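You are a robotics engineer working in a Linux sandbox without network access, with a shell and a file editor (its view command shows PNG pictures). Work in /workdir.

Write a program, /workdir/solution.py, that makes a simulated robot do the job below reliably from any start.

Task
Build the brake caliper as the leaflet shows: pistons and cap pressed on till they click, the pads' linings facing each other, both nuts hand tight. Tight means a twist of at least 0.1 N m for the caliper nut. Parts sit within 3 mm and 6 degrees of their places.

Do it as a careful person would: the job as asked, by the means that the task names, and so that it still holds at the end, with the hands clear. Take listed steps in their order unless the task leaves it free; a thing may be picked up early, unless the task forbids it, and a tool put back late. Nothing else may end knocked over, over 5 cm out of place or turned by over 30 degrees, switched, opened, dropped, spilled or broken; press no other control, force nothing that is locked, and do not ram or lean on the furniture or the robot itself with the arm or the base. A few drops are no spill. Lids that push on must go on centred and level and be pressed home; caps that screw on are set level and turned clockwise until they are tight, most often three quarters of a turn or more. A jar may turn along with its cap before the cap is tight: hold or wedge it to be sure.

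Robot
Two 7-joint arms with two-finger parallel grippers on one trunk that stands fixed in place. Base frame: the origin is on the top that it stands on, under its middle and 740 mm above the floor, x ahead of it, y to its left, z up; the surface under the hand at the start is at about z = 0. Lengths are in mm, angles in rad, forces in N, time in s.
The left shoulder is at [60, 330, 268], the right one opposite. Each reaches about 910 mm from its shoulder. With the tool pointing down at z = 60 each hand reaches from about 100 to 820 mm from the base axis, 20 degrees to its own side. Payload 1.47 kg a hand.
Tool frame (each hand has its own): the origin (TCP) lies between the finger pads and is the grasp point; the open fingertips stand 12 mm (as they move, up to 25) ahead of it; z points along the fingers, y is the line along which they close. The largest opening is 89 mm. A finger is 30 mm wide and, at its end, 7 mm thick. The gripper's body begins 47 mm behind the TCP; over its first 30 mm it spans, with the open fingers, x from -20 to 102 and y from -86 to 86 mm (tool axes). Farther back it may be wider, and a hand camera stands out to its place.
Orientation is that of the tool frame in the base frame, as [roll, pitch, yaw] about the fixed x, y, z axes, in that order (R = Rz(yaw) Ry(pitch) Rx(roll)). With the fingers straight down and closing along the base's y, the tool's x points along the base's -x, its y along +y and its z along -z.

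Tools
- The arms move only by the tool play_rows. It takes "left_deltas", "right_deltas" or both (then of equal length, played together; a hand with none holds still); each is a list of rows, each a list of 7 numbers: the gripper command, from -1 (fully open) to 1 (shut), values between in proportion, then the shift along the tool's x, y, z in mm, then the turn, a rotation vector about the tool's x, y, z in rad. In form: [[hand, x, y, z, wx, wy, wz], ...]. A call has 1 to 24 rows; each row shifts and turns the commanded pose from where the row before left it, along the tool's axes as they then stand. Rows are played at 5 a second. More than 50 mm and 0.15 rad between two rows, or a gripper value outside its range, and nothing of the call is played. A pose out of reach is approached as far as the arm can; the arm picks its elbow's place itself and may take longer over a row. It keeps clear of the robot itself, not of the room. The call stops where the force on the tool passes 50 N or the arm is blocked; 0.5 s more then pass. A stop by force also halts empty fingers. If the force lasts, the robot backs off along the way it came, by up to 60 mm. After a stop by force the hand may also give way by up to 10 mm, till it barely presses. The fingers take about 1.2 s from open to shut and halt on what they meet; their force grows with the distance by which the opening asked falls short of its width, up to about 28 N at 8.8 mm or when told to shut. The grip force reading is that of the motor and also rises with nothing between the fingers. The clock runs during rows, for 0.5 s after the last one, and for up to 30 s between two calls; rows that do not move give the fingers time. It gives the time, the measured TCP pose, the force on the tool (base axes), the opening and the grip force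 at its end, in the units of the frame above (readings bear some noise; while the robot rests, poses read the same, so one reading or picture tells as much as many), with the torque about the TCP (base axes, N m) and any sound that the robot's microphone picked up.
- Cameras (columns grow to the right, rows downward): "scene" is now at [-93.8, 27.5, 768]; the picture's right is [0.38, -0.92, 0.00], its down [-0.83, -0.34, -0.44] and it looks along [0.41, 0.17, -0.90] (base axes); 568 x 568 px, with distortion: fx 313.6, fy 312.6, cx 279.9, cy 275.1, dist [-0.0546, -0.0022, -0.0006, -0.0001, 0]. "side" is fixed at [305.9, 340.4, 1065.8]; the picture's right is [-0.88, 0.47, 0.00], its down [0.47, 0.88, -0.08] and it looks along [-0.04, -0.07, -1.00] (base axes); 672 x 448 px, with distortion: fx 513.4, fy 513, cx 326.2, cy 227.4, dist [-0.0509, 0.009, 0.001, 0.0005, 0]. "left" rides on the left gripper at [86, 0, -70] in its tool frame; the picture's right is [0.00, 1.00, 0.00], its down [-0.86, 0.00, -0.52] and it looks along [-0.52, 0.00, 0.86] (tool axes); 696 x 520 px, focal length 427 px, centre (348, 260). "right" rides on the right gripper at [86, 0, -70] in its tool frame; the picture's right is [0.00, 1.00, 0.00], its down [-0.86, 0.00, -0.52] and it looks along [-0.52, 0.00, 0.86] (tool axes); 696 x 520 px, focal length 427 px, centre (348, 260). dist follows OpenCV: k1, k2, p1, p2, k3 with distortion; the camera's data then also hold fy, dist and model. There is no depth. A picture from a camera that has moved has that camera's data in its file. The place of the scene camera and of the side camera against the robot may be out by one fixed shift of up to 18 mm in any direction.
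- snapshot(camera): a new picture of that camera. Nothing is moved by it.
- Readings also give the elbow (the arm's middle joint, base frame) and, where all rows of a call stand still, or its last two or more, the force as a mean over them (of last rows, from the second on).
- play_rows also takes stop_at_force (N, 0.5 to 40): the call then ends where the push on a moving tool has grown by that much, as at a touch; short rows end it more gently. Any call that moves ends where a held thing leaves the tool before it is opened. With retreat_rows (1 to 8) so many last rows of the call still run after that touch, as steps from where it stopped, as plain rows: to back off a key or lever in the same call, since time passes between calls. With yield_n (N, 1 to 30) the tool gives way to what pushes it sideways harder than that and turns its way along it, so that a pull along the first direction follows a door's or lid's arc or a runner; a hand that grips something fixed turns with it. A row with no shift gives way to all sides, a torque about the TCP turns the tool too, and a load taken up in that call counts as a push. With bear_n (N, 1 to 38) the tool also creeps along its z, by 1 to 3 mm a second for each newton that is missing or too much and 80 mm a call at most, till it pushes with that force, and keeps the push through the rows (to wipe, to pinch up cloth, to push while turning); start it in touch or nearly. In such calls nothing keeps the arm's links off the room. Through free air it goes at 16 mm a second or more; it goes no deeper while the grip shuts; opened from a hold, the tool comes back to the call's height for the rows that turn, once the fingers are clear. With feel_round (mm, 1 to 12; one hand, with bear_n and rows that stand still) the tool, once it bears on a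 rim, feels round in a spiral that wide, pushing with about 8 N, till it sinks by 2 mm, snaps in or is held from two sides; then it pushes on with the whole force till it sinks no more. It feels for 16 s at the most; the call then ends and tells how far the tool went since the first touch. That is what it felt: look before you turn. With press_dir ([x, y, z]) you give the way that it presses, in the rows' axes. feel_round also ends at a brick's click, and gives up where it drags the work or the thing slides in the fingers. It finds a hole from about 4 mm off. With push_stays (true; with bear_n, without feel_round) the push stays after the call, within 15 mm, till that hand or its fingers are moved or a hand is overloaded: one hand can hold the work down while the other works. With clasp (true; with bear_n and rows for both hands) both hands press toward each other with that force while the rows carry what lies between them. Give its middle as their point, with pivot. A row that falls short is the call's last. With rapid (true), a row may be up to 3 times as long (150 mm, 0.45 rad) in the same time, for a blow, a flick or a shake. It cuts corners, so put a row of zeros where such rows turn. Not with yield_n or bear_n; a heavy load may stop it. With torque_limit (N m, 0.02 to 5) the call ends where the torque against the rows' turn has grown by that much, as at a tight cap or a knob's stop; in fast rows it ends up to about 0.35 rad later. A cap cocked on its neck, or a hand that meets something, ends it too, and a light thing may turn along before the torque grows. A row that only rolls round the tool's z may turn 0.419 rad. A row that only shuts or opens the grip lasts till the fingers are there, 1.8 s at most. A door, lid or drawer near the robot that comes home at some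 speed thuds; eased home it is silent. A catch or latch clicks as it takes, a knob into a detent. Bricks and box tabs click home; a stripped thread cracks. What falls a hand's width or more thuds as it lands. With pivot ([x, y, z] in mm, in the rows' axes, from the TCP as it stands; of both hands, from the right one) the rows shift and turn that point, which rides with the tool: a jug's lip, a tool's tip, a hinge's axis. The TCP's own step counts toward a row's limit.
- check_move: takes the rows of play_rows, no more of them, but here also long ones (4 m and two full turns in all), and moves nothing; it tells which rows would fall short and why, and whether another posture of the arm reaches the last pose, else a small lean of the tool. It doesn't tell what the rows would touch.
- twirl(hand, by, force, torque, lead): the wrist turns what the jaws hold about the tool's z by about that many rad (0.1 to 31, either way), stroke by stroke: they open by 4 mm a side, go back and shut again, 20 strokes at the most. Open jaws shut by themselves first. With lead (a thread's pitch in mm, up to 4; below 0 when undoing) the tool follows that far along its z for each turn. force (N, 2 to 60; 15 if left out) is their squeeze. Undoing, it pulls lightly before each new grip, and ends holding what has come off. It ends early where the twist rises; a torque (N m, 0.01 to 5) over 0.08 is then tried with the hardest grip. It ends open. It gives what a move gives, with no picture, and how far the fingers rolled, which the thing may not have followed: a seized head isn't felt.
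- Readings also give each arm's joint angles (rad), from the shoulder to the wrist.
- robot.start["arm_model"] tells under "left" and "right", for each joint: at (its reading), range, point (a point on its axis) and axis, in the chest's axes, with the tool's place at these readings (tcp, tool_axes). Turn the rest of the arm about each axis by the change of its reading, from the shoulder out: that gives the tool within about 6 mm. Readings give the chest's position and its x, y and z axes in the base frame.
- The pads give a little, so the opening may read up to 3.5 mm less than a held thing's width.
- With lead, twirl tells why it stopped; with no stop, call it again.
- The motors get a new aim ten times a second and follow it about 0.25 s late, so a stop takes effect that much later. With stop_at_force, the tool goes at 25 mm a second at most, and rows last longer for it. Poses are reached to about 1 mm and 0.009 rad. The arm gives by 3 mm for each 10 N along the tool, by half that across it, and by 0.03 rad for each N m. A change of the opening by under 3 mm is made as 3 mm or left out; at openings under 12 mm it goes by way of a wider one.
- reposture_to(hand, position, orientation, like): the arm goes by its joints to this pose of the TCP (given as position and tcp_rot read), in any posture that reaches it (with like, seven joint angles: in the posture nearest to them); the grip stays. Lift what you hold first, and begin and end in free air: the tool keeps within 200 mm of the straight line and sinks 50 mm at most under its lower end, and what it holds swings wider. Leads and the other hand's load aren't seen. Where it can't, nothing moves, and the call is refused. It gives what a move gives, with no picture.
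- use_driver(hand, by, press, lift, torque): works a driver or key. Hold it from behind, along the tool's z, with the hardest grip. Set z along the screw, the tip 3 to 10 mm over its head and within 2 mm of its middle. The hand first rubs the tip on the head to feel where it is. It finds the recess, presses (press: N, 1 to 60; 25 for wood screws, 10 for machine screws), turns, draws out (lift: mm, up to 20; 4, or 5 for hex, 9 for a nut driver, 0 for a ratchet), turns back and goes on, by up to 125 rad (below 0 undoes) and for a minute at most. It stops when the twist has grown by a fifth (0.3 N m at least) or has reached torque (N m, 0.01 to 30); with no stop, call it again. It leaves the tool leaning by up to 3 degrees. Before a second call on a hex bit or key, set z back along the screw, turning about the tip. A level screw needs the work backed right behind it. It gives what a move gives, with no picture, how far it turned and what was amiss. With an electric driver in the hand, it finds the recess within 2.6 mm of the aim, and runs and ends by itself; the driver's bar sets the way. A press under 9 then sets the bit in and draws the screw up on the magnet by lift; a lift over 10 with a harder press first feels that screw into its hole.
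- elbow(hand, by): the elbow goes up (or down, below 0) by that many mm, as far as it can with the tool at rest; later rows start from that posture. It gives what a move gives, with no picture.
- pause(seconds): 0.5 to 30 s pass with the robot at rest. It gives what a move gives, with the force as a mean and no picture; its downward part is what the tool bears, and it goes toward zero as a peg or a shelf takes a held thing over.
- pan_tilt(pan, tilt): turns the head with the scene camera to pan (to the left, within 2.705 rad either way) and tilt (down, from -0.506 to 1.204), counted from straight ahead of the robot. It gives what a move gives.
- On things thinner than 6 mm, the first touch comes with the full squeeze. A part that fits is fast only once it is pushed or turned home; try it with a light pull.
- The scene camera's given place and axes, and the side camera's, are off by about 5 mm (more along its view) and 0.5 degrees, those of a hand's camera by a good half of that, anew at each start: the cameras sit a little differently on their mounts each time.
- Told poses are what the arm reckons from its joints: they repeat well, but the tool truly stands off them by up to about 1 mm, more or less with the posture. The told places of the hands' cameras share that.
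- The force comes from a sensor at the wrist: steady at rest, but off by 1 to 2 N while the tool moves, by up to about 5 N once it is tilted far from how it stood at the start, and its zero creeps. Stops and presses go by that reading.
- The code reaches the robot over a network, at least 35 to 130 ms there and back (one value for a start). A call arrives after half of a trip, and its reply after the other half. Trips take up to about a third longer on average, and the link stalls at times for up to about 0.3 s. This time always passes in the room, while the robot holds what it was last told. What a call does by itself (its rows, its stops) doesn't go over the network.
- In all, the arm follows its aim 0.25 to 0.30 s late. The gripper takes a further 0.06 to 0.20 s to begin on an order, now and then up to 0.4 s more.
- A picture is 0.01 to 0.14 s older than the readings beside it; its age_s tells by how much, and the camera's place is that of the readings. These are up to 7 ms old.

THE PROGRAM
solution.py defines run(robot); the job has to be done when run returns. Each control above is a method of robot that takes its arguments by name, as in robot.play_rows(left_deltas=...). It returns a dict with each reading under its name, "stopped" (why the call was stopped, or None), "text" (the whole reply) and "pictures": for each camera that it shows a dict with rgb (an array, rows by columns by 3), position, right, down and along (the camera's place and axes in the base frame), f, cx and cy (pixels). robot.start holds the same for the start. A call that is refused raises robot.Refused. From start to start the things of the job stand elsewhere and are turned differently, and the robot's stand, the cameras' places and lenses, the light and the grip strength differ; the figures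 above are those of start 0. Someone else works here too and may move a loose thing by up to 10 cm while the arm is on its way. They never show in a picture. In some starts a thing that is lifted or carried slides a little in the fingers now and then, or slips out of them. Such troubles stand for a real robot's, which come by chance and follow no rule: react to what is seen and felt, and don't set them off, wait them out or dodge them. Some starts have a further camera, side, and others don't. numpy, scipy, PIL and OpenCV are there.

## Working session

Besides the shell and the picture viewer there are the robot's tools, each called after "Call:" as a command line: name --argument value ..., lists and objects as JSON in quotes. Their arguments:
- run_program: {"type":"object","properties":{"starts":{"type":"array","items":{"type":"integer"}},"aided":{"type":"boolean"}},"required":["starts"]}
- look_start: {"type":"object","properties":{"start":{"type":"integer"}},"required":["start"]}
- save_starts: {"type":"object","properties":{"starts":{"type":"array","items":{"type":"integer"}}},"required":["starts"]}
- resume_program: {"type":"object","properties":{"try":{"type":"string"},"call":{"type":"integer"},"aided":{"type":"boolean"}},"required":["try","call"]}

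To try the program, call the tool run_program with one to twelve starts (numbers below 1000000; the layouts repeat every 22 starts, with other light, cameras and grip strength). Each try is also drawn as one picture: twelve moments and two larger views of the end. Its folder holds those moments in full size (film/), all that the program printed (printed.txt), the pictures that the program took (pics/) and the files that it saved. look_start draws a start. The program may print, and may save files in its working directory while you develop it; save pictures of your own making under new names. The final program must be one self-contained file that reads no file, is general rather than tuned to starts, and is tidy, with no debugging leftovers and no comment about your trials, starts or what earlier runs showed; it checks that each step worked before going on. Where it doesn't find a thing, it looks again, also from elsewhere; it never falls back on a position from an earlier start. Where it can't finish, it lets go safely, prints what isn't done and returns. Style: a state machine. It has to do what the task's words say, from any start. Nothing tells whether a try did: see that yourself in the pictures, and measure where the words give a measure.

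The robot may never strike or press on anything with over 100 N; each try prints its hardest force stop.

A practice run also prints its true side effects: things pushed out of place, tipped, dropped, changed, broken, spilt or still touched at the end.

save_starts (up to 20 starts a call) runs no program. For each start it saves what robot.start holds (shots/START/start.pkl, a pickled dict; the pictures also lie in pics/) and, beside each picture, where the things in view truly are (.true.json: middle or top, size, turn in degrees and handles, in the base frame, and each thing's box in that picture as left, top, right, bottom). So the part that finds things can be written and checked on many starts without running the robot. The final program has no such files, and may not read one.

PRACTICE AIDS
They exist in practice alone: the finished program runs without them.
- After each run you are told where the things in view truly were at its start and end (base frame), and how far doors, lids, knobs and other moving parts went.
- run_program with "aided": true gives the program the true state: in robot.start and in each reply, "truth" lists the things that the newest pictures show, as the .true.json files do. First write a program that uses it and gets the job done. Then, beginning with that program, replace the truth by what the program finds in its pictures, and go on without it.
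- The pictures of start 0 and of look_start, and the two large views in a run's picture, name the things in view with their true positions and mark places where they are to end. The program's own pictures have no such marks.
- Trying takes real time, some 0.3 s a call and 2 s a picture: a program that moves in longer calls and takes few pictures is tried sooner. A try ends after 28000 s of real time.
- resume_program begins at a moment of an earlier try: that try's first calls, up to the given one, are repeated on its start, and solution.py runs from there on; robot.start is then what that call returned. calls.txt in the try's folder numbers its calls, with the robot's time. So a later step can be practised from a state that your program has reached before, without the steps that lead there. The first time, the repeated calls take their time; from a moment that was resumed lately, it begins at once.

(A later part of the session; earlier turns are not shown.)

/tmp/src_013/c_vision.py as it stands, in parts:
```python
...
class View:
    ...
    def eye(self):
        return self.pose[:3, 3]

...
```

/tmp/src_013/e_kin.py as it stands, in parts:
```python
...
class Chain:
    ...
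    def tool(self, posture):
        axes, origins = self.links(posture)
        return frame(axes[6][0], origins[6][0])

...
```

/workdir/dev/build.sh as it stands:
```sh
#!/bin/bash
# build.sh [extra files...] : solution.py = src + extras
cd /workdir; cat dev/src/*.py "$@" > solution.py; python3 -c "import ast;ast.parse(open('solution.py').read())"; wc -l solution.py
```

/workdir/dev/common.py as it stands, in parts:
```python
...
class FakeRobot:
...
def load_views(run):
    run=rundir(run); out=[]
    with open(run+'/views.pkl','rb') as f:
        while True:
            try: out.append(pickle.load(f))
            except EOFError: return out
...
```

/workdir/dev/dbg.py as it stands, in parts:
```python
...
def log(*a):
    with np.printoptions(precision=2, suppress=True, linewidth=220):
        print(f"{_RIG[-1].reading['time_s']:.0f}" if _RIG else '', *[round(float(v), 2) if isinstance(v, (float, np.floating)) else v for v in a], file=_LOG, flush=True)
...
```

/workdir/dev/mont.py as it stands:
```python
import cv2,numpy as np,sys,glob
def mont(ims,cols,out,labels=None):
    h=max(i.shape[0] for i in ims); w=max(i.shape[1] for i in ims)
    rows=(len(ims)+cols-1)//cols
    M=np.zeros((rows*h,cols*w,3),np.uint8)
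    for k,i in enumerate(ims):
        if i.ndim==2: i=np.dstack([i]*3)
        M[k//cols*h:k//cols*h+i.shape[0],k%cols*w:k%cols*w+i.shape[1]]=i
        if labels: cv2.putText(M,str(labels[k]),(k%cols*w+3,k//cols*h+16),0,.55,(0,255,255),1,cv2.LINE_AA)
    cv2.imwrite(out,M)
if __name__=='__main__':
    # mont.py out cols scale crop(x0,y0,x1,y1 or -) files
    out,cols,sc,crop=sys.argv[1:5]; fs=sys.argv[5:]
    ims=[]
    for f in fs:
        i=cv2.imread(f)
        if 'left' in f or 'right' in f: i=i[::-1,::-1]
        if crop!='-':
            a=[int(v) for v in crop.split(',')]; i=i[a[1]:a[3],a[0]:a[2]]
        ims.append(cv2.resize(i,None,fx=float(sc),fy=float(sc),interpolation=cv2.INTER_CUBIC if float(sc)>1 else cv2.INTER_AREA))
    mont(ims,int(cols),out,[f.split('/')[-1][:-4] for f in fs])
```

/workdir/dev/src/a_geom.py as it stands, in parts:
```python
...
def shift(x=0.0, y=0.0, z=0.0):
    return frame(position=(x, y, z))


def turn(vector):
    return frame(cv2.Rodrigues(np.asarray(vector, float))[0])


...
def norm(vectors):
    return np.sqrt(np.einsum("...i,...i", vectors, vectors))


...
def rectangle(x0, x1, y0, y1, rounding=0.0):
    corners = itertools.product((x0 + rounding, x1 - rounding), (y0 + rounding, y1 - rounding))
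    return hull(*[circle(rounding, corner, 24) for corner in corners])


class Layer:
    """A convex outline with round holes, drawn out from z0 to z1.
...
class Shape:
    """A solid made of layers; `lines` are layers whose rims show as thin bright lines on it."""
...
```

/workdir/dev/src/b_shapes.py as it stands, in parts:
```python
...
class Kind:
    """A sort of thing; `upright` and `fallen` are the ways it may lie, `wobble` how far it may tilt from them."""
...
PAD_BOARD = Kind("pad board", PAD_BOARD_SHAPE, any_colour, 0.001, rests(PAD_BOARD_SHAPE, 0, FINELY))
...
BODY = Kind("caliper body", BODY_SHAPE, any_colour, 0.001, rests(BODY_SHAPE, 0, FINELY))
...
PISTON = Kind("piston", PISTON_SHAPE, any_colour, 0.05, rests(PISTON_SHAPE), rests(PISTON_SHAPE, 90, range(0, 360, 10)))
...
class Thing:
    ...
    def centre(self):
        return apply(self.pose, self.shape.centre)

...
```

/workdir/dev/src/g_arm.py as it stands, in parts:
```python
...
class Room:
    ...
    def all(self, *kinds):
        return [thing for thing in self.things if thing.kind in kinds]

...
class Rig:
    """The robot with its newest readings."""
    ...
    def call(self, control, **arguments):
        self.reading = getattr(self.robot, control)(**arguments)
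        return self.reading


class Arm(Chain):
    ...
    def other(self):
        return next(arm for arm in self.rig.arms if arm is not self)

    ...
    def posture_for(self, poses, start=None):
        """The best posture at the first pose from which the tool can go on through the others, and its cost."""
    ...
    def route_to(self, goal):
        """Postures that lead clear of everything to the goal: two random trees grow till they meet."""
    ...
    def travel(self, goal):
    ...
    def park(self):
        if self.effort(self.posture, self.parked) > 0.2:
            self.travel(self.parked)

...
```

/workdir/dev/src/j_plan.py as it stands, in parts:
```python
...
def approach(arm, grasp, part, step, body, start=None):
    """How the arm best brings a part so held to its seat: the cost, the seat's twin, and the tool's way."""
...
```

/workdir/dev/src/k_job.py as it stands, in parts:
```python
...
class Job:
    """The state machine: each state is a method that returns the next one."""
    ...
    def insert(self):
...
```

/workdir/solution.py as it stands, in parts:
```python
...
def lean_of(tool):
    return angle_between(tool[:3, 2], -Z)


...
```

Call:
run_program --starts '[19,1]' --aided true

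```text
start 19: the program ran to its end; ended at 1028 s after 444 calls; force stops 0; side effects: none; picture: runs/015_start19/film.png
truly, at the start (base frame, mm): caliper body middle [268.0, 41.0, 60.0], turned 37.0 degrees; pad pin middle [227.0, 250.0, 32.0], turned -89.0 degrees; brake pad middle [322.0, 352.0, 23.0], turned -89.0 degrees; pad pin middle [228.0, 211.0, 32.0], turned -89.0 degrees; brake pad middle [324.0, 242.0, 23.0], turned 91.0 degrees; outer caliper half middle [341.0, -285.0, 28.0], turned -112.0 degrees; brake piston middle [225.0, 370.0, 20.0], turned -89.0 degrees; caliper nut middle [241.0, -205.0, 15.0], turned -44.0 degrees; brake piston middle [266.0, 202.0, 20.0], turned -92.0 degrees; caliper nut middle [210.0, -144.0, 15.0], turned -98.0 degrees; bleed nipple cap middle [219.0, -264.0, 16.0], turned -2.0 degrees; brake caliper leaflet middle [522.0, 191.0, 133.0], turned -94.0 degrees; orange t-shirt middle [517.0, -198.0, 44.0], its own corners (two of the hem, then the upper outer ends) [[423.0, -206.0, 4.0], [527.0, -179.0, 2.0], [436.0, -327.0, 12.0], [448.0, -138.0, 1.0]], the middle of its top edge [627.0, -230.0, 5.0], 12% lying open; brake pad board middle [277.0, 296.0, 12.0], turned -89.0 degrees; caliper parts board middle [288.0, -186.0, 9.0], turned -95.0 degrees
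truly, at the end (base frame, mm): caliper body middle [268.0, 41.0, 60.0], turned 37.0 degrees; pad pin middle [276.0, 73.0, 61.0], turned -51.0 degrees; brake pad middle [267.0, 43.0, 65.0], turned 37.0 degrees; pad pin middle [235.0, 42.0, 61.0], turned -53.0 degrees; brake pad middle [267.0, 43.0, 74.0], turned -143.0 degrees; outer caliper half middle [269.0, 41.0, 102.0], turned 37.0 degrees; brake piston middle [286.0, 47.0, 49.0], turned -9.0 degrees; caliper nut middle [313.0, 75.0, 112.0], turned -167.0 degrees; brake piston middle [257.0, 25.0, 49.0], turned -54.0 degrees; caliper nut middle [222.0, 7.0, 112.0], turned 89.0 degrees; bleed nipple cap middle [269.0, 41.0, 119.0], turned 39.0 degrees; orange t-shirt middle [517.0, -198.0, 44.0], its own corners (two of the hem, then the upper outer ends) [[423.0, -206.0, 4.0], [527.0, -179.0, 2.0], [436.0, -327.0, 12.0], [448.0, -138.0, 1.0]], the middle of its top edge [627.0, -230.0, 5.0], 12% lying open; caliper parts board middle [288.0, -186.0, 9.0], turned -95.0 degrees

start 1: the program ran to its end; ended at 99 s after 42 calls; force stops 0; side effects: bc piston is still touched; picture: runs/015_start1/film.png
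truly, at the start (base frame, mm): caliper body middle [212.0, 223.0, 60.0], turned -178.0 degrees; pad pin middle [178.0, 402.0, 32.0], turned -91.0 degrees; brake pad middle [276.0, 500.0, 23.0], turned -91.0 degrees; pad pin middle [177.0, 362.0, 32.0], turned -91.0 degrees; brake pad middle [274.0, 390.0, 23.0], turned 89.0 degrees; outer caliper half middle [323.0, 61.0, 24.0], turned -82.0 degrees; brake piston middle [180.0, 522.0, 20.0], turned -91.0 degrees; caliper nut middle [164.0, 2.0, 15.0], turned 85.0 degrees; brake piston middle [179.0, 459.0, 20.0], turned -91.0 degrees; caliper nut middle [224.0, -62.0, 15.0], turned -141.0 degrees; bleed nipple cap middle [203.0, 11.0, 16.0], turned 91.0 degrees; orange t-shirt middle [467.0, -47.0, 44.0], its own corners (two of the hem, then the upper outer ends) [[373.0, -56.0, 4.0], [477.0, -28.0, 2.0], [386.0, -176.0, 12.0], [398.0, 12.0, 1.0]], the middle of its top edge [577.0, -80.0, 5.0], 12% lying open; caliper parts board middle [222.0, -4.0, 9.0], turned -87.0 degrees; brake caliper leaflet middle [503.0, 342.0, 133.0], turned -91.0 degrees
truly, at the end (base frame, mm): caliper body middle [212.0, 223.0, 60.0], turned -178.0 degrees; pad pin middle [178.0, 402.0, 32.0], turned -91.0 degrees; brake pad middle [276.0, 500.0, 23.0], turned -91.0 degrees; pad pin middle [177.0, 362.0, 32.0], turned -91.0 degrees; brake pad middle [274.0, 390.0, 23.0], turned 89.0 degrees; outer caliper half middle [323.0, 61.0, 24.0], turned -82.0 degrees; brake piston middle [405.0, 551.0, 241.0], turned 169.0 degrees; caliper nut middle [164.0, 2.0, 15.0], turned 85.0 degrees; brake piston middle [179.0, 459.0, 20.0], turned -91.0 degrees; caliper nut middle [224.0, -62.0, 15.0], turned -141.0 degrees; bleed nipple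 cap middle [203.0, 11.0, 16.0], turned 91.0 degrees; brake caliper leaflet middle [503.0, 342.0, 133.0], turned -91.0 degrees; brake pad board middle [229.0, 446.0, 12.0], turned -91.0 degrees; orange t-shirt middle [467.0, -47.0, 44.0], its own corners (two of the hem, then the upper outer ends) [[373.0, -56.0, 4.0], [477.0, -28.0, 2.0], [386.0, -176.0, 12.0], [398.0, 12.0, 1.0]], the middle of its top edge [577.0, -80.0, 5.0], 12% lying open
setback: it found no way there; nothing moved
```

```bash
cd /workdir && grep -v -e "   body \[" -e "== check ok" -e "== insert ok" -e "== press ok" runs/015_start19/log.txt | awk '/inspect ok pad with its lining up/{p=1} p||/snap|None/' | cut -c1-330 | sed 's/  */ /g'; tail -4 runs/015_start1/trace.txt | cut -c1-150; tail -5 runs/015_start1/log.txt | cut -c1-250
```

```text
143 15 [-0.15 0.41 0.06 -0.02 -0.01 -0. ] [-4.4 -6.6 15.9] snap
208 15 [ 0.06 1.22 1.04 -0.04 0.17 -0. ] [-4.3 -5.3 15.9] None
210 25 [-0.14 1.32 0.74 -0.09 0.27 -0. ] [-6.8 -9.4 25.2] None
212 38 [-0.24 1.02 -0.16 -0.15 0.12 0. ] [ -9.7 -14.8 37.1] snap
v36 v37 349 == inspect ok pad with its lining up cpu 4 [321.22 352.35 17.2 0. -0. -89.02] 0.73
v38 366 == pick ok pad with its lining up cpu 0 left [ 0. -7.4 24.47 180. -0. 0. ] 36.7 [-0.57 -0.61 0.58 2.95 0.47 0.78 -1.98]
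v39 372 grasp [-0.02 -0.07 0.16 -0.15 0.56 -0.01] 0.7
v40 376 grasp [-0.04 0.02 0.11 0. -0.23 0.07] 0.59
383 height 0.21 [-0.07 -0.78 0.21 0.04 0.1 0.02] [0.2 0.2 0.4]
383 TRUE body [268.0, 41.0] 37.0 ([-0.2, 1.4, 65.0], 0)
395 check 0.67 [-0.27 0.02 0.21 -0.04 0.08 0.26]
395 TRUE body [268.0, 41.0] 37.0 ([0.4, 2.2, 65.0], 0)
v44 v45 403 == inspect ok pad with its lining down cpu 3 [323.16 242.44 17.18 -0. 0. -88.89] 0.79
v46 418 == pick ok pad with its lining down cpu 0 left [ 0. -7.4 25.97 -180. 0. -0. ] 36.7 [-0.2 -0.54 0.61 2.9 0.45 0.76 -1.55]
v47 425 grasp [-0.17 0.04 -0.14 -0.04 0.22 0.15] 0.7
v48 429 grasp [-0.09 -0.03 0.11 0.06 -0.18 0.01] 0.62
433 height 0.2 [-0.05 -0.28 0.2 -0.15 0.26 0.17] [ 0.3 -0.1 0.3]
433 TRUE body [268.0, 41.0] 37.0 ([0.4, 2.2, 65.0], 0) ([0.4, 2.2, 74.0], 180)
446 check 0.79 [ 0.07 0.24 0.16 0.6 0.72 -0.07]
446 TRUE body [268.0, 41.0] 37.0 ([0.4, 2.2, 65.0], 0) ([0.4, 2.2, 74.0], 180)
v52 v53 460 == inspect ok outer half cpu 4 [ 341.64 -282.67 9.77 5.43 7.76 -111.19] 0.75
v54 475 == pick ok outer half cpu 0 right [ 0. 0. 25.91 180. -0. -0. ] 55.2 [-0.07 -0.39 0.17 2.88 0.33 0.66 1.77]
v55 480 grasp [-0.09 -0.07 0.23 0.08 -0.02 0.34] 0.59
v56 484 grasp [ 0. -0. 0.08 0.08 0.01 -0.02] 0.58
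494 height 0.55 [-0.06 -0.49 0.55 -0.06 0.19 -0.03] [ 0. 0.5 -2.9]
494 TRUE body [268.0, 41.0] 37.0 ([-1.4, -0.2, 102.0], 0)
506 check 0.7 [-0.46 -0.64 0.15 -0.23 -0.24 -0.09]
506 TRUE body [268.0, 41.0] 37.0 ([-0.6, -0.8, 102.0], 0)
v60 v61 536 == inspect ok nut cpu 7 [ 241.25 -204.92 8.47 0. -0. -134.21] 0.78
v62 566 == pick ok nut cpu 14 left [ -0. 0. 27.44 -155.88 -90. 0. ] 13.2 [-2.77 -0.83 -2.05 1.77 -0.83 1.08 0.46]
v63 574 grasp [ 0.01 0.05 -0.01 0.14 0.74 -0.01] 0.59
v64 577 grasp [-0. 0.04 -0.04 0.18 0.21 -0.12] 0.54
583 height 7.84 [ 0.5 0.08 7.84 0.15 -0.16 -0.03] [0.1 0. 0.8]
583 TRUE body [268.0, 41.0] 37.0 ([56.4, 0.1, 120.0], 0)
624 [ 313.7 75.9 138.5 135.8 -116.26 1.06] [-2.66 0.26 -2.85 2.58 0.13 0.8 -0.74] 21.3 ['fingers rolled: 12.008', 'strokes: 5']
624 TRUE body [268.0, 41.0] 37.0 ([56.4, 0.1, 117.0], 0)
673 [313.9 76.1 135.8 162.5 -73.95 0.14] [-2.72 0.26 -2.79 2.58 0.16 0.8 -0.2 ] 21.3 ['fingers rolled: 12.008', 'strokes: 6']
673 TRUE body [268.0, 41.0] 37.0 ([56.4, 0.1, 115.0], 0)
723 [314. 76.5 133.7 176.06 -25.81 -0.02] [-2.8 0.27 -2.71 2.59 0.2 0.78 0.33] 21.3 ['fingers rolled: 12.008', 'strokes: 6']
723 TRUE body [268.0, 41.0] 37.0 ([56.4, 0.1, 112.0], 0)
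728 == screw ok nut cpu 0
734 check 0.66 [ 0.43 -0.2 0.57 -1.34 -2.73 -34.74]
734 TRUE body [268.0, 41.0] 37.0 ([56.4, 0.1, 112.0], 0)
v68 v69 741 == inspect ok nut cpu 2 [ 210.93 -143.73 8.74 -0. -0. 172.35] 0.76
v70 766 == pick ok nut cpu 12 left [ 0. -0. 27.44 180. -0. -0. ] 12.9 [-2.4 -0.33 -2.6 2.11 -0.25 0.76 -1.83]
v71 773 grasp [ 0. 0.02 -0.06 0.11 0.91 -0.16] 0.68
v72 777 grasp [-0.01 0.05 -0.09 0.19 0.11 0.18] 0.64
782 height 8.36 [-0.4 -0.34 8.41 -0.23 -0.1 -0.16] [-0.6 -0.2 0.8]
782 TRUE body [268.0, 41.0] 37.0 ([56.4, 0.1, 112.0], 0) ([-56.4, -0.1, 120.0], 0)
833 [ 223.2 6.3 138. -150.32 97.32 1.31] [-2.58 0.25 -2.6 2.54 0.16 0.84 -0.17] 21.3 ['fingers rolled: 12.008', 'strokes: 6']
833 TRUE body [268.0, 41.0] 37.0 ([56.4, 0.1, 112.0], 0) ([-57.2, 0.5, 117.0], 0)
873 [ 222.7 6.7 135.7 -52.32 -171.66 -1.53] [-2.25 0.22 -2.92 2.55 0.06 0.82 -2.67] 21.3 ['fingers rolled: 12.008', 'strokes: 5']
873 TRUE body [268.0, 41.0] 37.0 ([56.4, 0.1, 112.0], 0) ([-57.2, 0.5, 115.0], 0)
921 [223. 6.7 134.1 2.48 179.75 0.59] [-2.3 0.23 -2.88 2.56 0.07 0.8 -2.12] 21.3 ['fingers rolled: 12.008', 'strokes: 5']
921 TRUE body [268.0, 41.0] 37.0 ([56.4, 0.1, 112.0], 0) ([-57.2, 0.5, 112.0], 0)
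926 == screw ok nut cpu 0
933 check 0.61 [ -0.08 0.23 0.6 -1.36 1.05 -139.59]
933 TRUE body [268.0, 41.0] 37.0 ([56.4, 0.1, 112.0], 0) ([-57.2, 0.5, 112.0], 0)
v76 v77 947 == inspect ok cap cpu 2 [ 219.86 -263.26 8.87 0. 0. 175.21] 0.81
v78 968 == pick ok cap cpu 8 left [ 0. -0. 28.22 -23.49 -178.46 0. ] 8.4 [-2.23 -0.7 -2.63 1.55 -0.39 0.99 1.2 ]
v79 974 grasp [0.01 0.01 0.36 0.02 0.11 0. ] 0.29
v80 977 grasp [-0.02 0.04 -0.41 0.11 -0.5 0. ] 0.61
984 height 4.15 [ 0.55 -0.13 5.31 0.12 -0.21 0.05] [-0.3 0.4 0.9]
984 TRUE body [268.0, 41.0] 37.0 ([0.6, 0.8, 120.0], 1)
998 15 [ 0.78 -0.84 5.1 0. -0.25 -0. ] [-3.2 4.8 15.2] None
1001 25 [ 1.28 -1.74 3.8 -0.13 -0.24 -0.06] [-5.9 6.8 22.8] snap
1011 check 0.72 [ 2.31 -0.33 1.52 -1.23 4. 179.95]
1011 TRUE body [268.0, 41.0] 37.0 ([0.8, -0.6, 119.0], 0)
1011 == inspect ok cpu 0 [ 267.5 40.5 107.26 0.06 -0.44 -141.86] 0.81
1028 == finish ok cpu 2
92.7 play_rows left {'stop_at_force': 5} [180.2, 522.3, 46.4] F [0.0, -0.2, -0.1] M [0.02, 0.01, -0.01] gap 48.0 0.0   
94.3 play_rows left {} [180.1, 522.5, 46.6] F [-0.3, -0.2, 0.2] M [0.02, -0.02, 0.0] gap 31.2 28.2   
96.4 play_rows left {} [180.1, 522.6, 97.0] F [-0.1, 0.1, -0.8] M [-0.02, 0.0, -0.02] gap 31.2 28.2   
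98.6 reposture_to left {} [389.9, 535.8, 257.2] F [0.1, -0.2, -0.9] M [0.02, 0.02, 0.01] gap 31.2 28.0   
v0 v1 v2 v3 40 == survey ok piston cpu 68 ('leaflet', [514.0, 339.0, 132.0], 0.68) ('cloth', [499.0, -62.0, 55.0], 0.0) ('caliper body', [212.0, 224.0, 60.0], 0.91) ('pad board', [228.0, 449.0, 11.0], 0.86) ('parts board', [224.0, -5.0, 9.0], 0.8) ('
v4 v5 80 == inspect ok piston cpu 3 [180.27 522.78   9.18  -0.    -0.     3.  ] 0.95
v6 96 == pick ok piston cpu 2 left [  -0.      0.     37.85 -166.3    68.88    0.  ] 31.2 [-0.19 -1.06 -0.98  2.97 -0.91  1.16 -1.07]
99 !! insert Refused('it found no way there; nothing moved')
99 == recover ok piston cpu 0
```

View /workdir/runs/015_start19/film.png

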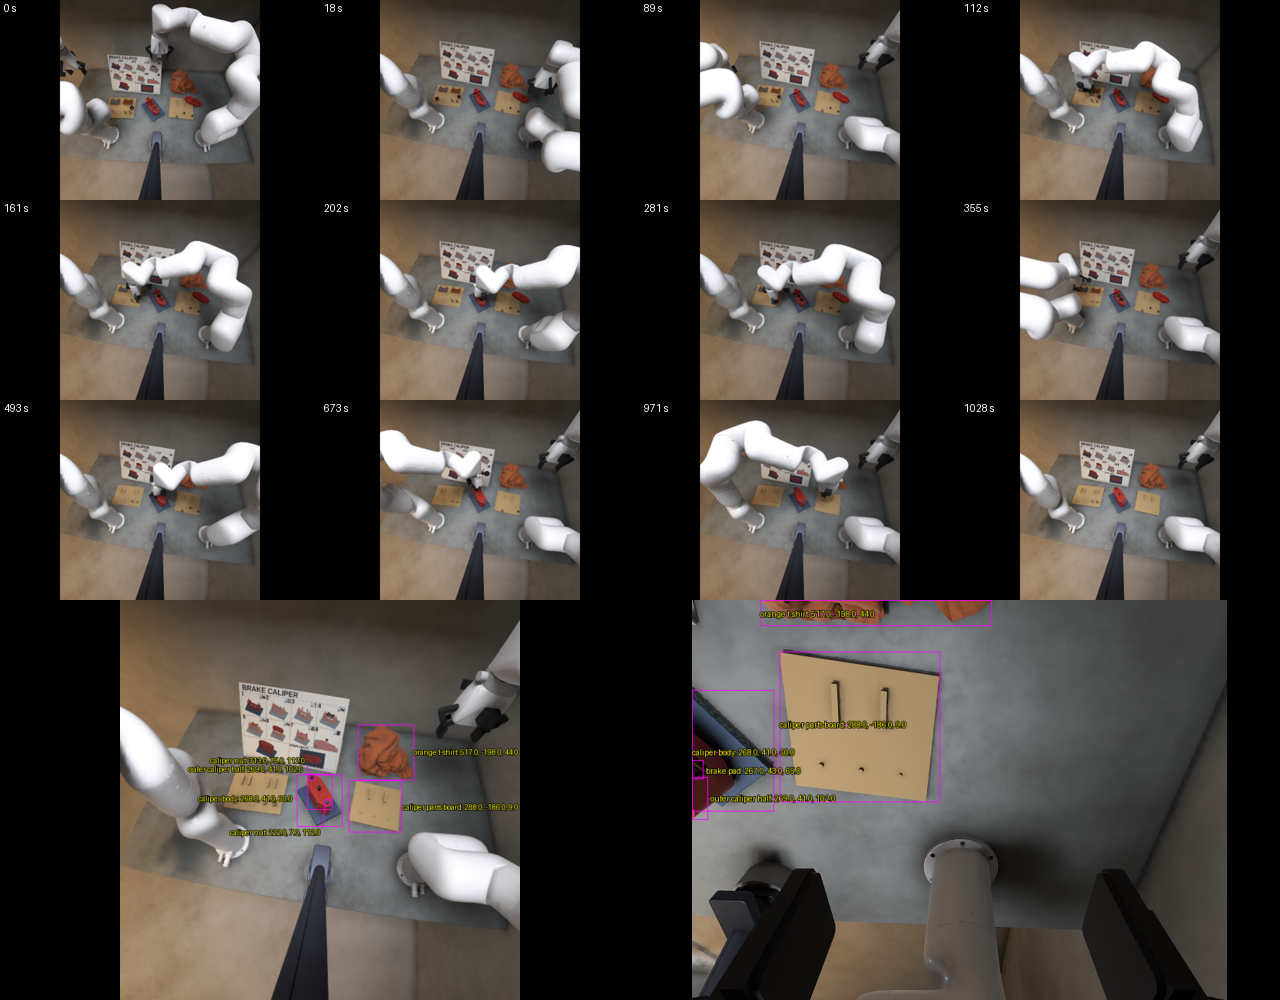

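```bash
cd /workdir
cat > /tmp/t2.py <<'E'
import sys; sys.path.insert(0,'/workdir/dev')
from common import *
import re
V=load_views((15,1)); K={k.name:k for k in globals().copy().values() if isinstance(k,Kind)}
job=Job(FakeRobot(1)); room=job.room
room.things=[Thing(K[n],p) for n,p,_ in V[-1]['things'] if n in K]
b=room.all(PAD_BOARD)[0]; room.back=b.centre[0]+405
arm=job.rig.arms[0]; R=job.rig.reading
R['left_joint angles']=[-0.19,-1.06,-0.98,2.97,-0.91,1.16,-1.07]; R['right_joint angles']=list(arm.other.parked); R['left_finger_gap']=31
part=min(room.all(PISTON),key=lambda t:norm(t.centre-[180,522,20])); arm.load=part; arm.grasp=shift(z=37.85)@turn(np.radians([-166.3,68.88,0]))
c,seat,way=approach(arm,arm.grasp,part,job.steps[0],room.all(BODY)[0])
q,_=arm.posture_for(way)
prev=arm.posture
for p in arm.route_to(q):
    L=np.linspace(prev,p,20); print(p,arm.tool(p)[:3,3],arm.parts(L,arm.other.posture).min(0).round()); prev=p
E
python3 /tmp/t2.py; tail -3 runs/015_start1/calls.txt | cut -c1-400
```

```text
[-0.06 -0.85 -0.55  2.88 -1.6   0.49 -1.53] [389.03 538.   258.  ] [ 27.  43.  69. 122. 191. 179.  25.  28.]
[ 0.08 -0.64 -0.12  2.79 -2.28 -0.19 -1.99] [406.27 241.36 227.12] [ 38.  55.  88. 117. 196. 154.   5.  46.]
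[ 0.21 -0.43  0.32  2.69 -2.97 -0.86 -2.45] [193.77 229.62 143.9 ] [ 38.  67.  22. 116. 180. 148.   1.   6.]
39 94.3 s play_rows
40 96.4 s play_rows
41 98.6 s reposture_to
```

```bash
cd /workdir && cat > dev/exp_refuse.py <<'E'


def run(robot):
    rig = Rig(robot); arm = rig.arms[0]
    rig.room.things = [Thing(Kind("u", Shape([Layer(rectangle(130, 700, -700, 700), 0, 125), Layer(rectangle(480, 700, -200, 700), 0, 255)], 100), any_colour, 0, []), np.eye(4))]
    arm.other.park()
    a, b = np.array([-0.06, -0.85, -0.55, 2.88, -1.6, 0.49, -1.53]), np.array([0.08, -0.64, -0.12, 2.79, -2.28, -0.19, -1.99])
    def go(q):
        pose = arm.tool(q); t = rig.reading['time_s']
        try:
            r = rig.call("reposture_to", hand='left', position=pose[:3, 3].tolist(), like=q.tolist(), orientation=Rotation.from_matrix(pose[:3, :3]).as_euler("xyz").tolist())
            log('ok', q, arm.posture - q, r['time_s'] - t, r['stopped']); return True
        except robot.Refused as e:
            log('REFUSED', q, e); return False
    arm.travel(a)
    for s in (1, .25, .5, .72, .85, 1.15, 1.3, 1.6):
        log('share', s)
        if go(a + s * (b - a)): go(a)
    log('stepwise')
    for s in (.25, .5, .75, 1, 1.25, 1.5, 1.25, 1, .75, .5, .25, 0): go(a + s * (b - a))
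E
dev/build.sh dev/dbg.py dev/exp_refuse.py
```

```text
1538 solution.py
```

Call:
run_program --starts '[1]' --aided true

```text
start 1: the program ran to its end; ended at 53 s after 34 calls; force stops 0; side effects: none; picture: runs/016_start1/film.png
truly, at the start (base frame, mm): caliper body middle [212.0, 223.0, 60.0], turned -178.0 degrees; pad pin middle [178.0, 402.0, 32.0], turned -91.0 degrees; brake pad middle [276.0, 500.0, 23.0], turned -91.0 degrees; pad pin middle [177.0, 362.0, 32.0], turned -91.0 degrees; brake pad middle [274.0, 390.0, 23.0], turned 89.0 degrees; outer caliper half middle [323.0, 61.0, 24.0], turned -82.0 degrees; brake piston middle [180.0, 522.0, 20.0], turned -91.0 degrees; caliper nut middle [164.0, 2.0, 15.0], turned 85.0 degrees; brake piston middle [179.0, 459.0, 20.0], turned -91.0 degrees; caliper nut middle [224.0, -62.0, 15.0], turned -141.0 degrees; bleed nipple cap middle [203.0, 11.0, 16.0], turned 91.0 degrees; orange t-shirt middle [467.0, -47.0, 44.0], its own corners (two of the hem, then the upper outer ends) [[373.0, -56.0, 4.0], [477.0, -28.0, 2.0], [386.0, -176.0, 12.0], [398.0, 12.0, 1.0]], the middle of its top edge [577.0, -80.0, 5.0], 12% lying open; caliper parts board middle [222.0, -4.0, 9.0], turned -87.0 degrees; brake caliper leaflet middle [503.0, 342.0, 133.0], turned -91.0 degrees
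truly, at the end (base frame, mm): caliper body middle [212.0, 223.0, 60.0], turned -178.0 degrees; pad pin middle [178.0, 402.0, 32.0], turned -91.0 degrees; brake pad middle [276.0, 500.0, 23.0], turned -91.0 degrees; pad pin middle [177.0, 362.0, 32.0], turned -91.0 degrees; brake pad middle [274.0, 390.0, 23.0], turned 89.0 degrees; outer caliper half middle [323.0, 61.0, 24.0], turned -82.0 degrees; brake piston middle [180.0, 522.0, 20.0], turned -91.0 degrees; caliper nut middle [164.0, 2.0, 15.0], turned 85.0 degrees; brake piston middle [179.0, 459.0, 20.0], turned -91.0 degrees; caliper nut middle [224.0, -62.0, 15.0], turned -141.0 degrees; bleed nipple cap middle [203.0, 11.0, 16.0], turned 91.0 degrees; brake caliper leaflet middle [503.0, 342.0, 133.0], turned -91.0 degrees; brake pad board middle [229.0, 446.0, 12.0], turned -91.0 degrees; orange t-shirt middle [467.0, -47.0, 44.0], its own corners (two of the hem, then the upper outer ends) [[373.0, -56.0, 4.0], [477.0, -28.0, 2.0], [386.0, -176.0, 12.0], [398.0, 12.0, 1.0]], the middle of its top edge [577.0, -80.0, 5.0], 12% lying open
```

```bash
cd /workdir && sed 's/  */ /g' runs/016_start1/log.txt
```

```text
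12 share 1
14 ok [ 0.08 -0.64 -0.12 2.79 -2.28 -0.19 -1.99] [ 0. -0. 0.01 -0. -0.03 0. 0.04] 1.8 None
15 ok [-0.06 -0.85 -0.55 2.88 -1.6 0.49 -1.53] [-0.02 0.01 0.01 0. 0.01 -0.02 -0. ] 1.6 None
15 share 0.25
16 ok [-0.02 -0.8 -0.44 2.86 -1.77 0.32 -1.65] [-0. 0. 0.01 -0. -0. 0.01 0.01] 1.0 None
17 ok [-0.06 -0.85 -0.55 2.88 -1.6 0.49 -1.53] [-0.03 0.01 0.01 0. 0.01 -0.03 -0. ] 1.1 None
17 share 0.5
18 ok [ 0.01 -0.74 -0.34 2.83 -1.94 0.15 -1.76] [-0. 0. 0.01 0. 0.01 0. -0. ] 1.2 None
20 ok [-0.06 -0.85 -0.55 2.88 -1.6 0.49 -1.53] [-0.03 0.01 0.01 0. 0.01 -0.02 -0. ] 1.3 None
20 share 0.72
22 ok [ 0.04 -0.7 -0.24 2.82 -2.09 0. -1.86] [-0.01 0. 0.01 -0. -0.02 0. 0.02] 2.2 None
24 ok [-0.06 -0.85 -0.55 2.88 -1.6 0.49 -1.53] [ 0.02 -0.01 -0.01 -0. 0.01 0.03 -0.01] 2.2 None
24 share 0.85
26 ok [ 0.06 -0.67 -0.18 2.8 -2.18 -0.09 -1.92] [ 0.01 -0. -0.01 0. -0.01 0.01 0. ] 2.3 None
28 ok [-0.06 -0.85 -0.55 2.88 -1.6 0.49 -1.53] [-0.02 0.01 0.01 -0. 0.01 -0.02 -0.01] 1.5 None
28 share 1.15
30 ok [ 0.1 -0.61 -0.06 2.78 -2.38 -0.29 -2.06] [ 0. -0. 0.01 -0. -0.01 0. 0.02] 1.8 None
32 ok [-0.06 -0.85 -0.55 2.88 -1.6 0.49 -1.53] [-0.02 0.01 0.01 -0. 0.01 -0.02 -0. ] 1.9 None
32 share 1.3
33 ok [ 0.12 -0.58 0.01 2.76 -2.48 -0.39 -2.13] [-0. -0. -0.01 0.01 0.02 -0. -0.03] 1.8 None
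35 ok [-0.06 -0.85 -0.55 2.88 -1.6 0.49 -1.53] [-0.02 0.01 0.01 -0. 0.01 -0.02 -0.01] 2.0 None
35 share 1.6
38 ok [ 0.16 -0.51 0.14 2.74 -2.69 -0.6 -2.27] [ 0.02 0. -0.02 0. -0.01 0. 0.01] 2.3 None
40 ok [-0.06 -0.85 -0.55 2.88 -1.6 0.49 -1.53] [-0.02 0.01 0.01 -0. 0. -0.03 0. ] 2.1 None
40 stepwise
41 ok [-0.02 -0.8 -0.44 2.86 -1.77 0.32 -1.65] [-0.01 0.01 0.01 -0. 0. -0.01 -0. ] 1.0 None
42 ok [ 0.01 -0.74 -0.34 2.83 -1.94 0.15 -1.76] [-0. 0. -0.01 -0. -0.01 -0.01 -0. ] 1.1 None
43 ok [ 0.05 -0.69 -0.23 2.81 -2.11 -0.02 -1.88] [-0.01 0. 0. 0. 0. -0. -0.01] 1.0 None
44 ok [ 0.08 -0.64 -0.12 2.79 -2.28 -0.19 -1.99] [-0.01 -0. 0. 0.01 0.03 -0. -0.04] 1.1 None
45 ok [ 0.12 -0.59 -0.01 2.77 -2.45 -0.36 -2.1 ] [-0.02 -0.01 0.01 0.01 0.03 -0. -0.04] 1.0 None
46 ok [ 0.15 -0.54 0.09 2.75 -2.62 -0.53 -2.22] [-0.02 -0. 0.01 0. 0.02 -0.01 -0.03] 1.0 None
48 ok [ 0.12 -0.59 -0.01 2.77 -2.45 -0.36 -2.1 ] [-0.02 -0. 0.01 0.01 0.03 -0.01 -0.03] 1.9 None
49 ok [ 0.08 -0.64 -0.12 2.79 -2.28 -0.19 -1.99] [-0. -0. -0.01 0. 0.02 -0. -0.03] 1.0 None
50 ok [ 0.05 -0.69 -0.23 2.81 -2.11 -0.02 -1.88] [-0.03 0. 0.02 -0. 0.01 -0.02 0. ] 1.1 None
51 ok [ 0.01 -0.74 -0.34 2.83 -1.94 0.15 -1.76] [-0. 0. -0. -0. -0.02 -0. 0.02] 1.0 None
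52 ok [-0.02 -0.8 -0.44 2.86 -1.77 0.32 -1.65] [-0.01 0. 0. 0. 0. -0.01 0. ] 1.1 None
53 ok [-0.06 -0.85 -0.55 2.88 -1.6 0.49 -1.53] [-0.03 0.01 0.02 0. 0.01 -0.02 -0. ] 1.0 None
```

```bash
cd /workdir && tail -1 runs/015_start1/trace.txt | cut -c1-200; cat >> /tmp/t2.py <<'E'
a,b,c=arm.route_to(q)
rows=[]
for s in (1,2,.5,1,0,.25,.5,.75,1,1.5,2,1,0):
    p=a+s*(b-a); T=arm.tool(p); rows.append((s,T[:3,3].round(2).tolist(),Rotation.from_matrix(T[:3,:3]).as_euler('xyz').round(4).tolist(),p.round(3).tolist())); print(s,np.degrees(lean_of(T)).round(),end='; ')
open('/workdir/solution.py','w').write(f'''
def run(robot):
    for s,p,o,q in {rows}:
        try:
            r=robot.reposture_to(hand='left',position=p,orientation=o,like=q); print(s,'ok',max(abs(x-y) for x,y in zip(q,r['left_joint angles']))//.01,end='; ')
        except robot.Refused as e: print(s,'REFUSED',end='; ')
''')
E
python3 /tmp/t2.py
```

```text
98.6 reposture_to left {} [389.9, 535.8, 257.2] F [0.1, -0.2, -0.9] M [0.02, 0.02, 0.01] gap 31.2 28.0   
[-0.06 -0.85 -0.55  2.88 -1.6   0.49 -1.53] [389.03 538.   258.  ] [ 27.  43.  69. 122. 191. 179.  25.  28.]
[ 0.08 -0.64 -0.12  2.79 -2.28 -0.19 -1.99] [406.27 241.36 227.12] [ 38.  55.  88. 117. 196. 154.   5.  46.]
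[ 0.21 -0.43  0.32  2.69 -2.97 -0.86 -2.45] [193.77 229.62 143.9 ] [ 38.  67.  22. 116. 180. 148.   1.   6.]
1 51.0; 2 0.0; 0.5 61.0; 1 51.0; 0 54.0; 0.25 60.0; 0.5 61.0; 0.75 58.0; 1 51.0; 1.5 29.0; 2 0.0; 1 51.0; 0 54.0; 
```

Call:
resume_program --try "015_start1" --call 41 --aided true

```text
start 1: the program ran to its end; ended at 111 s after 13 calls; force stops 0; side effects: bc piston is still touched; picture: runs/017_start1/film.png
truly, at the start (base frame, mm): caliper body middle [212.0, 223.0, 60.0], turned -178.0 degrees; pad pin middle [178.0, 402.0, 32.0], turned -91.0 degrees; brake pad middle [276.0, 500.0, 23.0], turned -91.0 degrees; pad pin middle [177.0, 362.0, 32.0], turned -91.0 degrees; brake pad middle [274.0, 390.0, 23.0], turned 89.0 degrees; outer caliper half middle [323.0, 61.0, 24.0], turned -82.0 degrees; brake piston middle [180.0, 522.0, 20.0], turned -91.0 degrees; caliper nut middle [164.0, 2.0, 15.0], turned 85.0 degrees; brake piston middle [179.0, 459.0, 20.0], turned -91.0 degrees; caliper nut middle [224.0, -62.0, 15.0], turned -141.0 degrees; bleed nipple cap middle [203.0, 11.0, 16.0], turned 91.0 degrees; orange t-shirt middle [467.0, -47.0, 44.0], its own corners (two of the hem, then the upper outer ends) [[373.0, -56.0, 4.0], [477.0, -28.0, 2.0], [386.0, -176.0, 12.0], [398.0, 12.0, 1.0]], the middle of its top edge [577.0, -80.0, 5.0], 12% lying open; caliper parts board middle [222.0, -4.0, 9.0], turned -87.0 degrees; brake caliper leaflet middle [503.0, 342.0, 133.0], turned -91.0 degrees
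truly, at the end (base frame, mm): caliper body middle [212.0, 223.0, 60.0], turned -178.0 degrees; pad pin middle [178.0, 402.0, 32.0], turned -91.0 degrees; brake pad middle [276.0, 500.0, 23.0], turned -91.0 degrees; pad pin middle [177.0, 362.0, 32.0], turned -91.0 degrees; brake pad middle [274.0, 390.0, 23.0], turned 89.0 degrees; outer caliper half middle [323.0, 61.0, 24.0], turned -82.0 degrees; brake piston middle [427.0, 237.0, 210.0], turned 69.0 degrees; caliper nut middle [164.0, 2.0, 15.0], turned 85.0 degrees; brake piston middle [179.0, 459.0, 20.0], turned -91.0 degrees; caliper nut middle [224.0, -62.0, 15.0], turned -141.0 degrees; bleed nipple cap middle [203.0, 11.0, 16.0], turned 91.0 degrees; brake caliper leaflet middle [503.0, 342.0, 133.0], turned -91.0 degrees; orange t-shirt middle [467.0, -47.0, 44.0], its own corners (two of the hem, then the upper outer ends) [[373.0, -56.0, 4.0], [477.0, -28.0, 2.0], [386.0, -176.0, 12.0], [398.0, 12.0, 1.0]], the middle of its top edge [577.0, -80.0, 5.0], 12% lying open; brake pad board middle [229.0, 446.0, 12.0], turned -91.0 degrees; caliper parts board middle [222.0, -4.0, 9.0], turned -87.0 degrees
1 REFUSED; 2 REFUSED; 0.5 ok 0.0; 1 ok 1.0; 0 REFUSED; 0.25 REFUSED; 0.5 ok 1.0; 0.75 ok 2.0; 1 ok 2.0; 1.5 ok 1.0; 2 ok 4.0; 1 ok 1.0; 0 REFUSED;
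```

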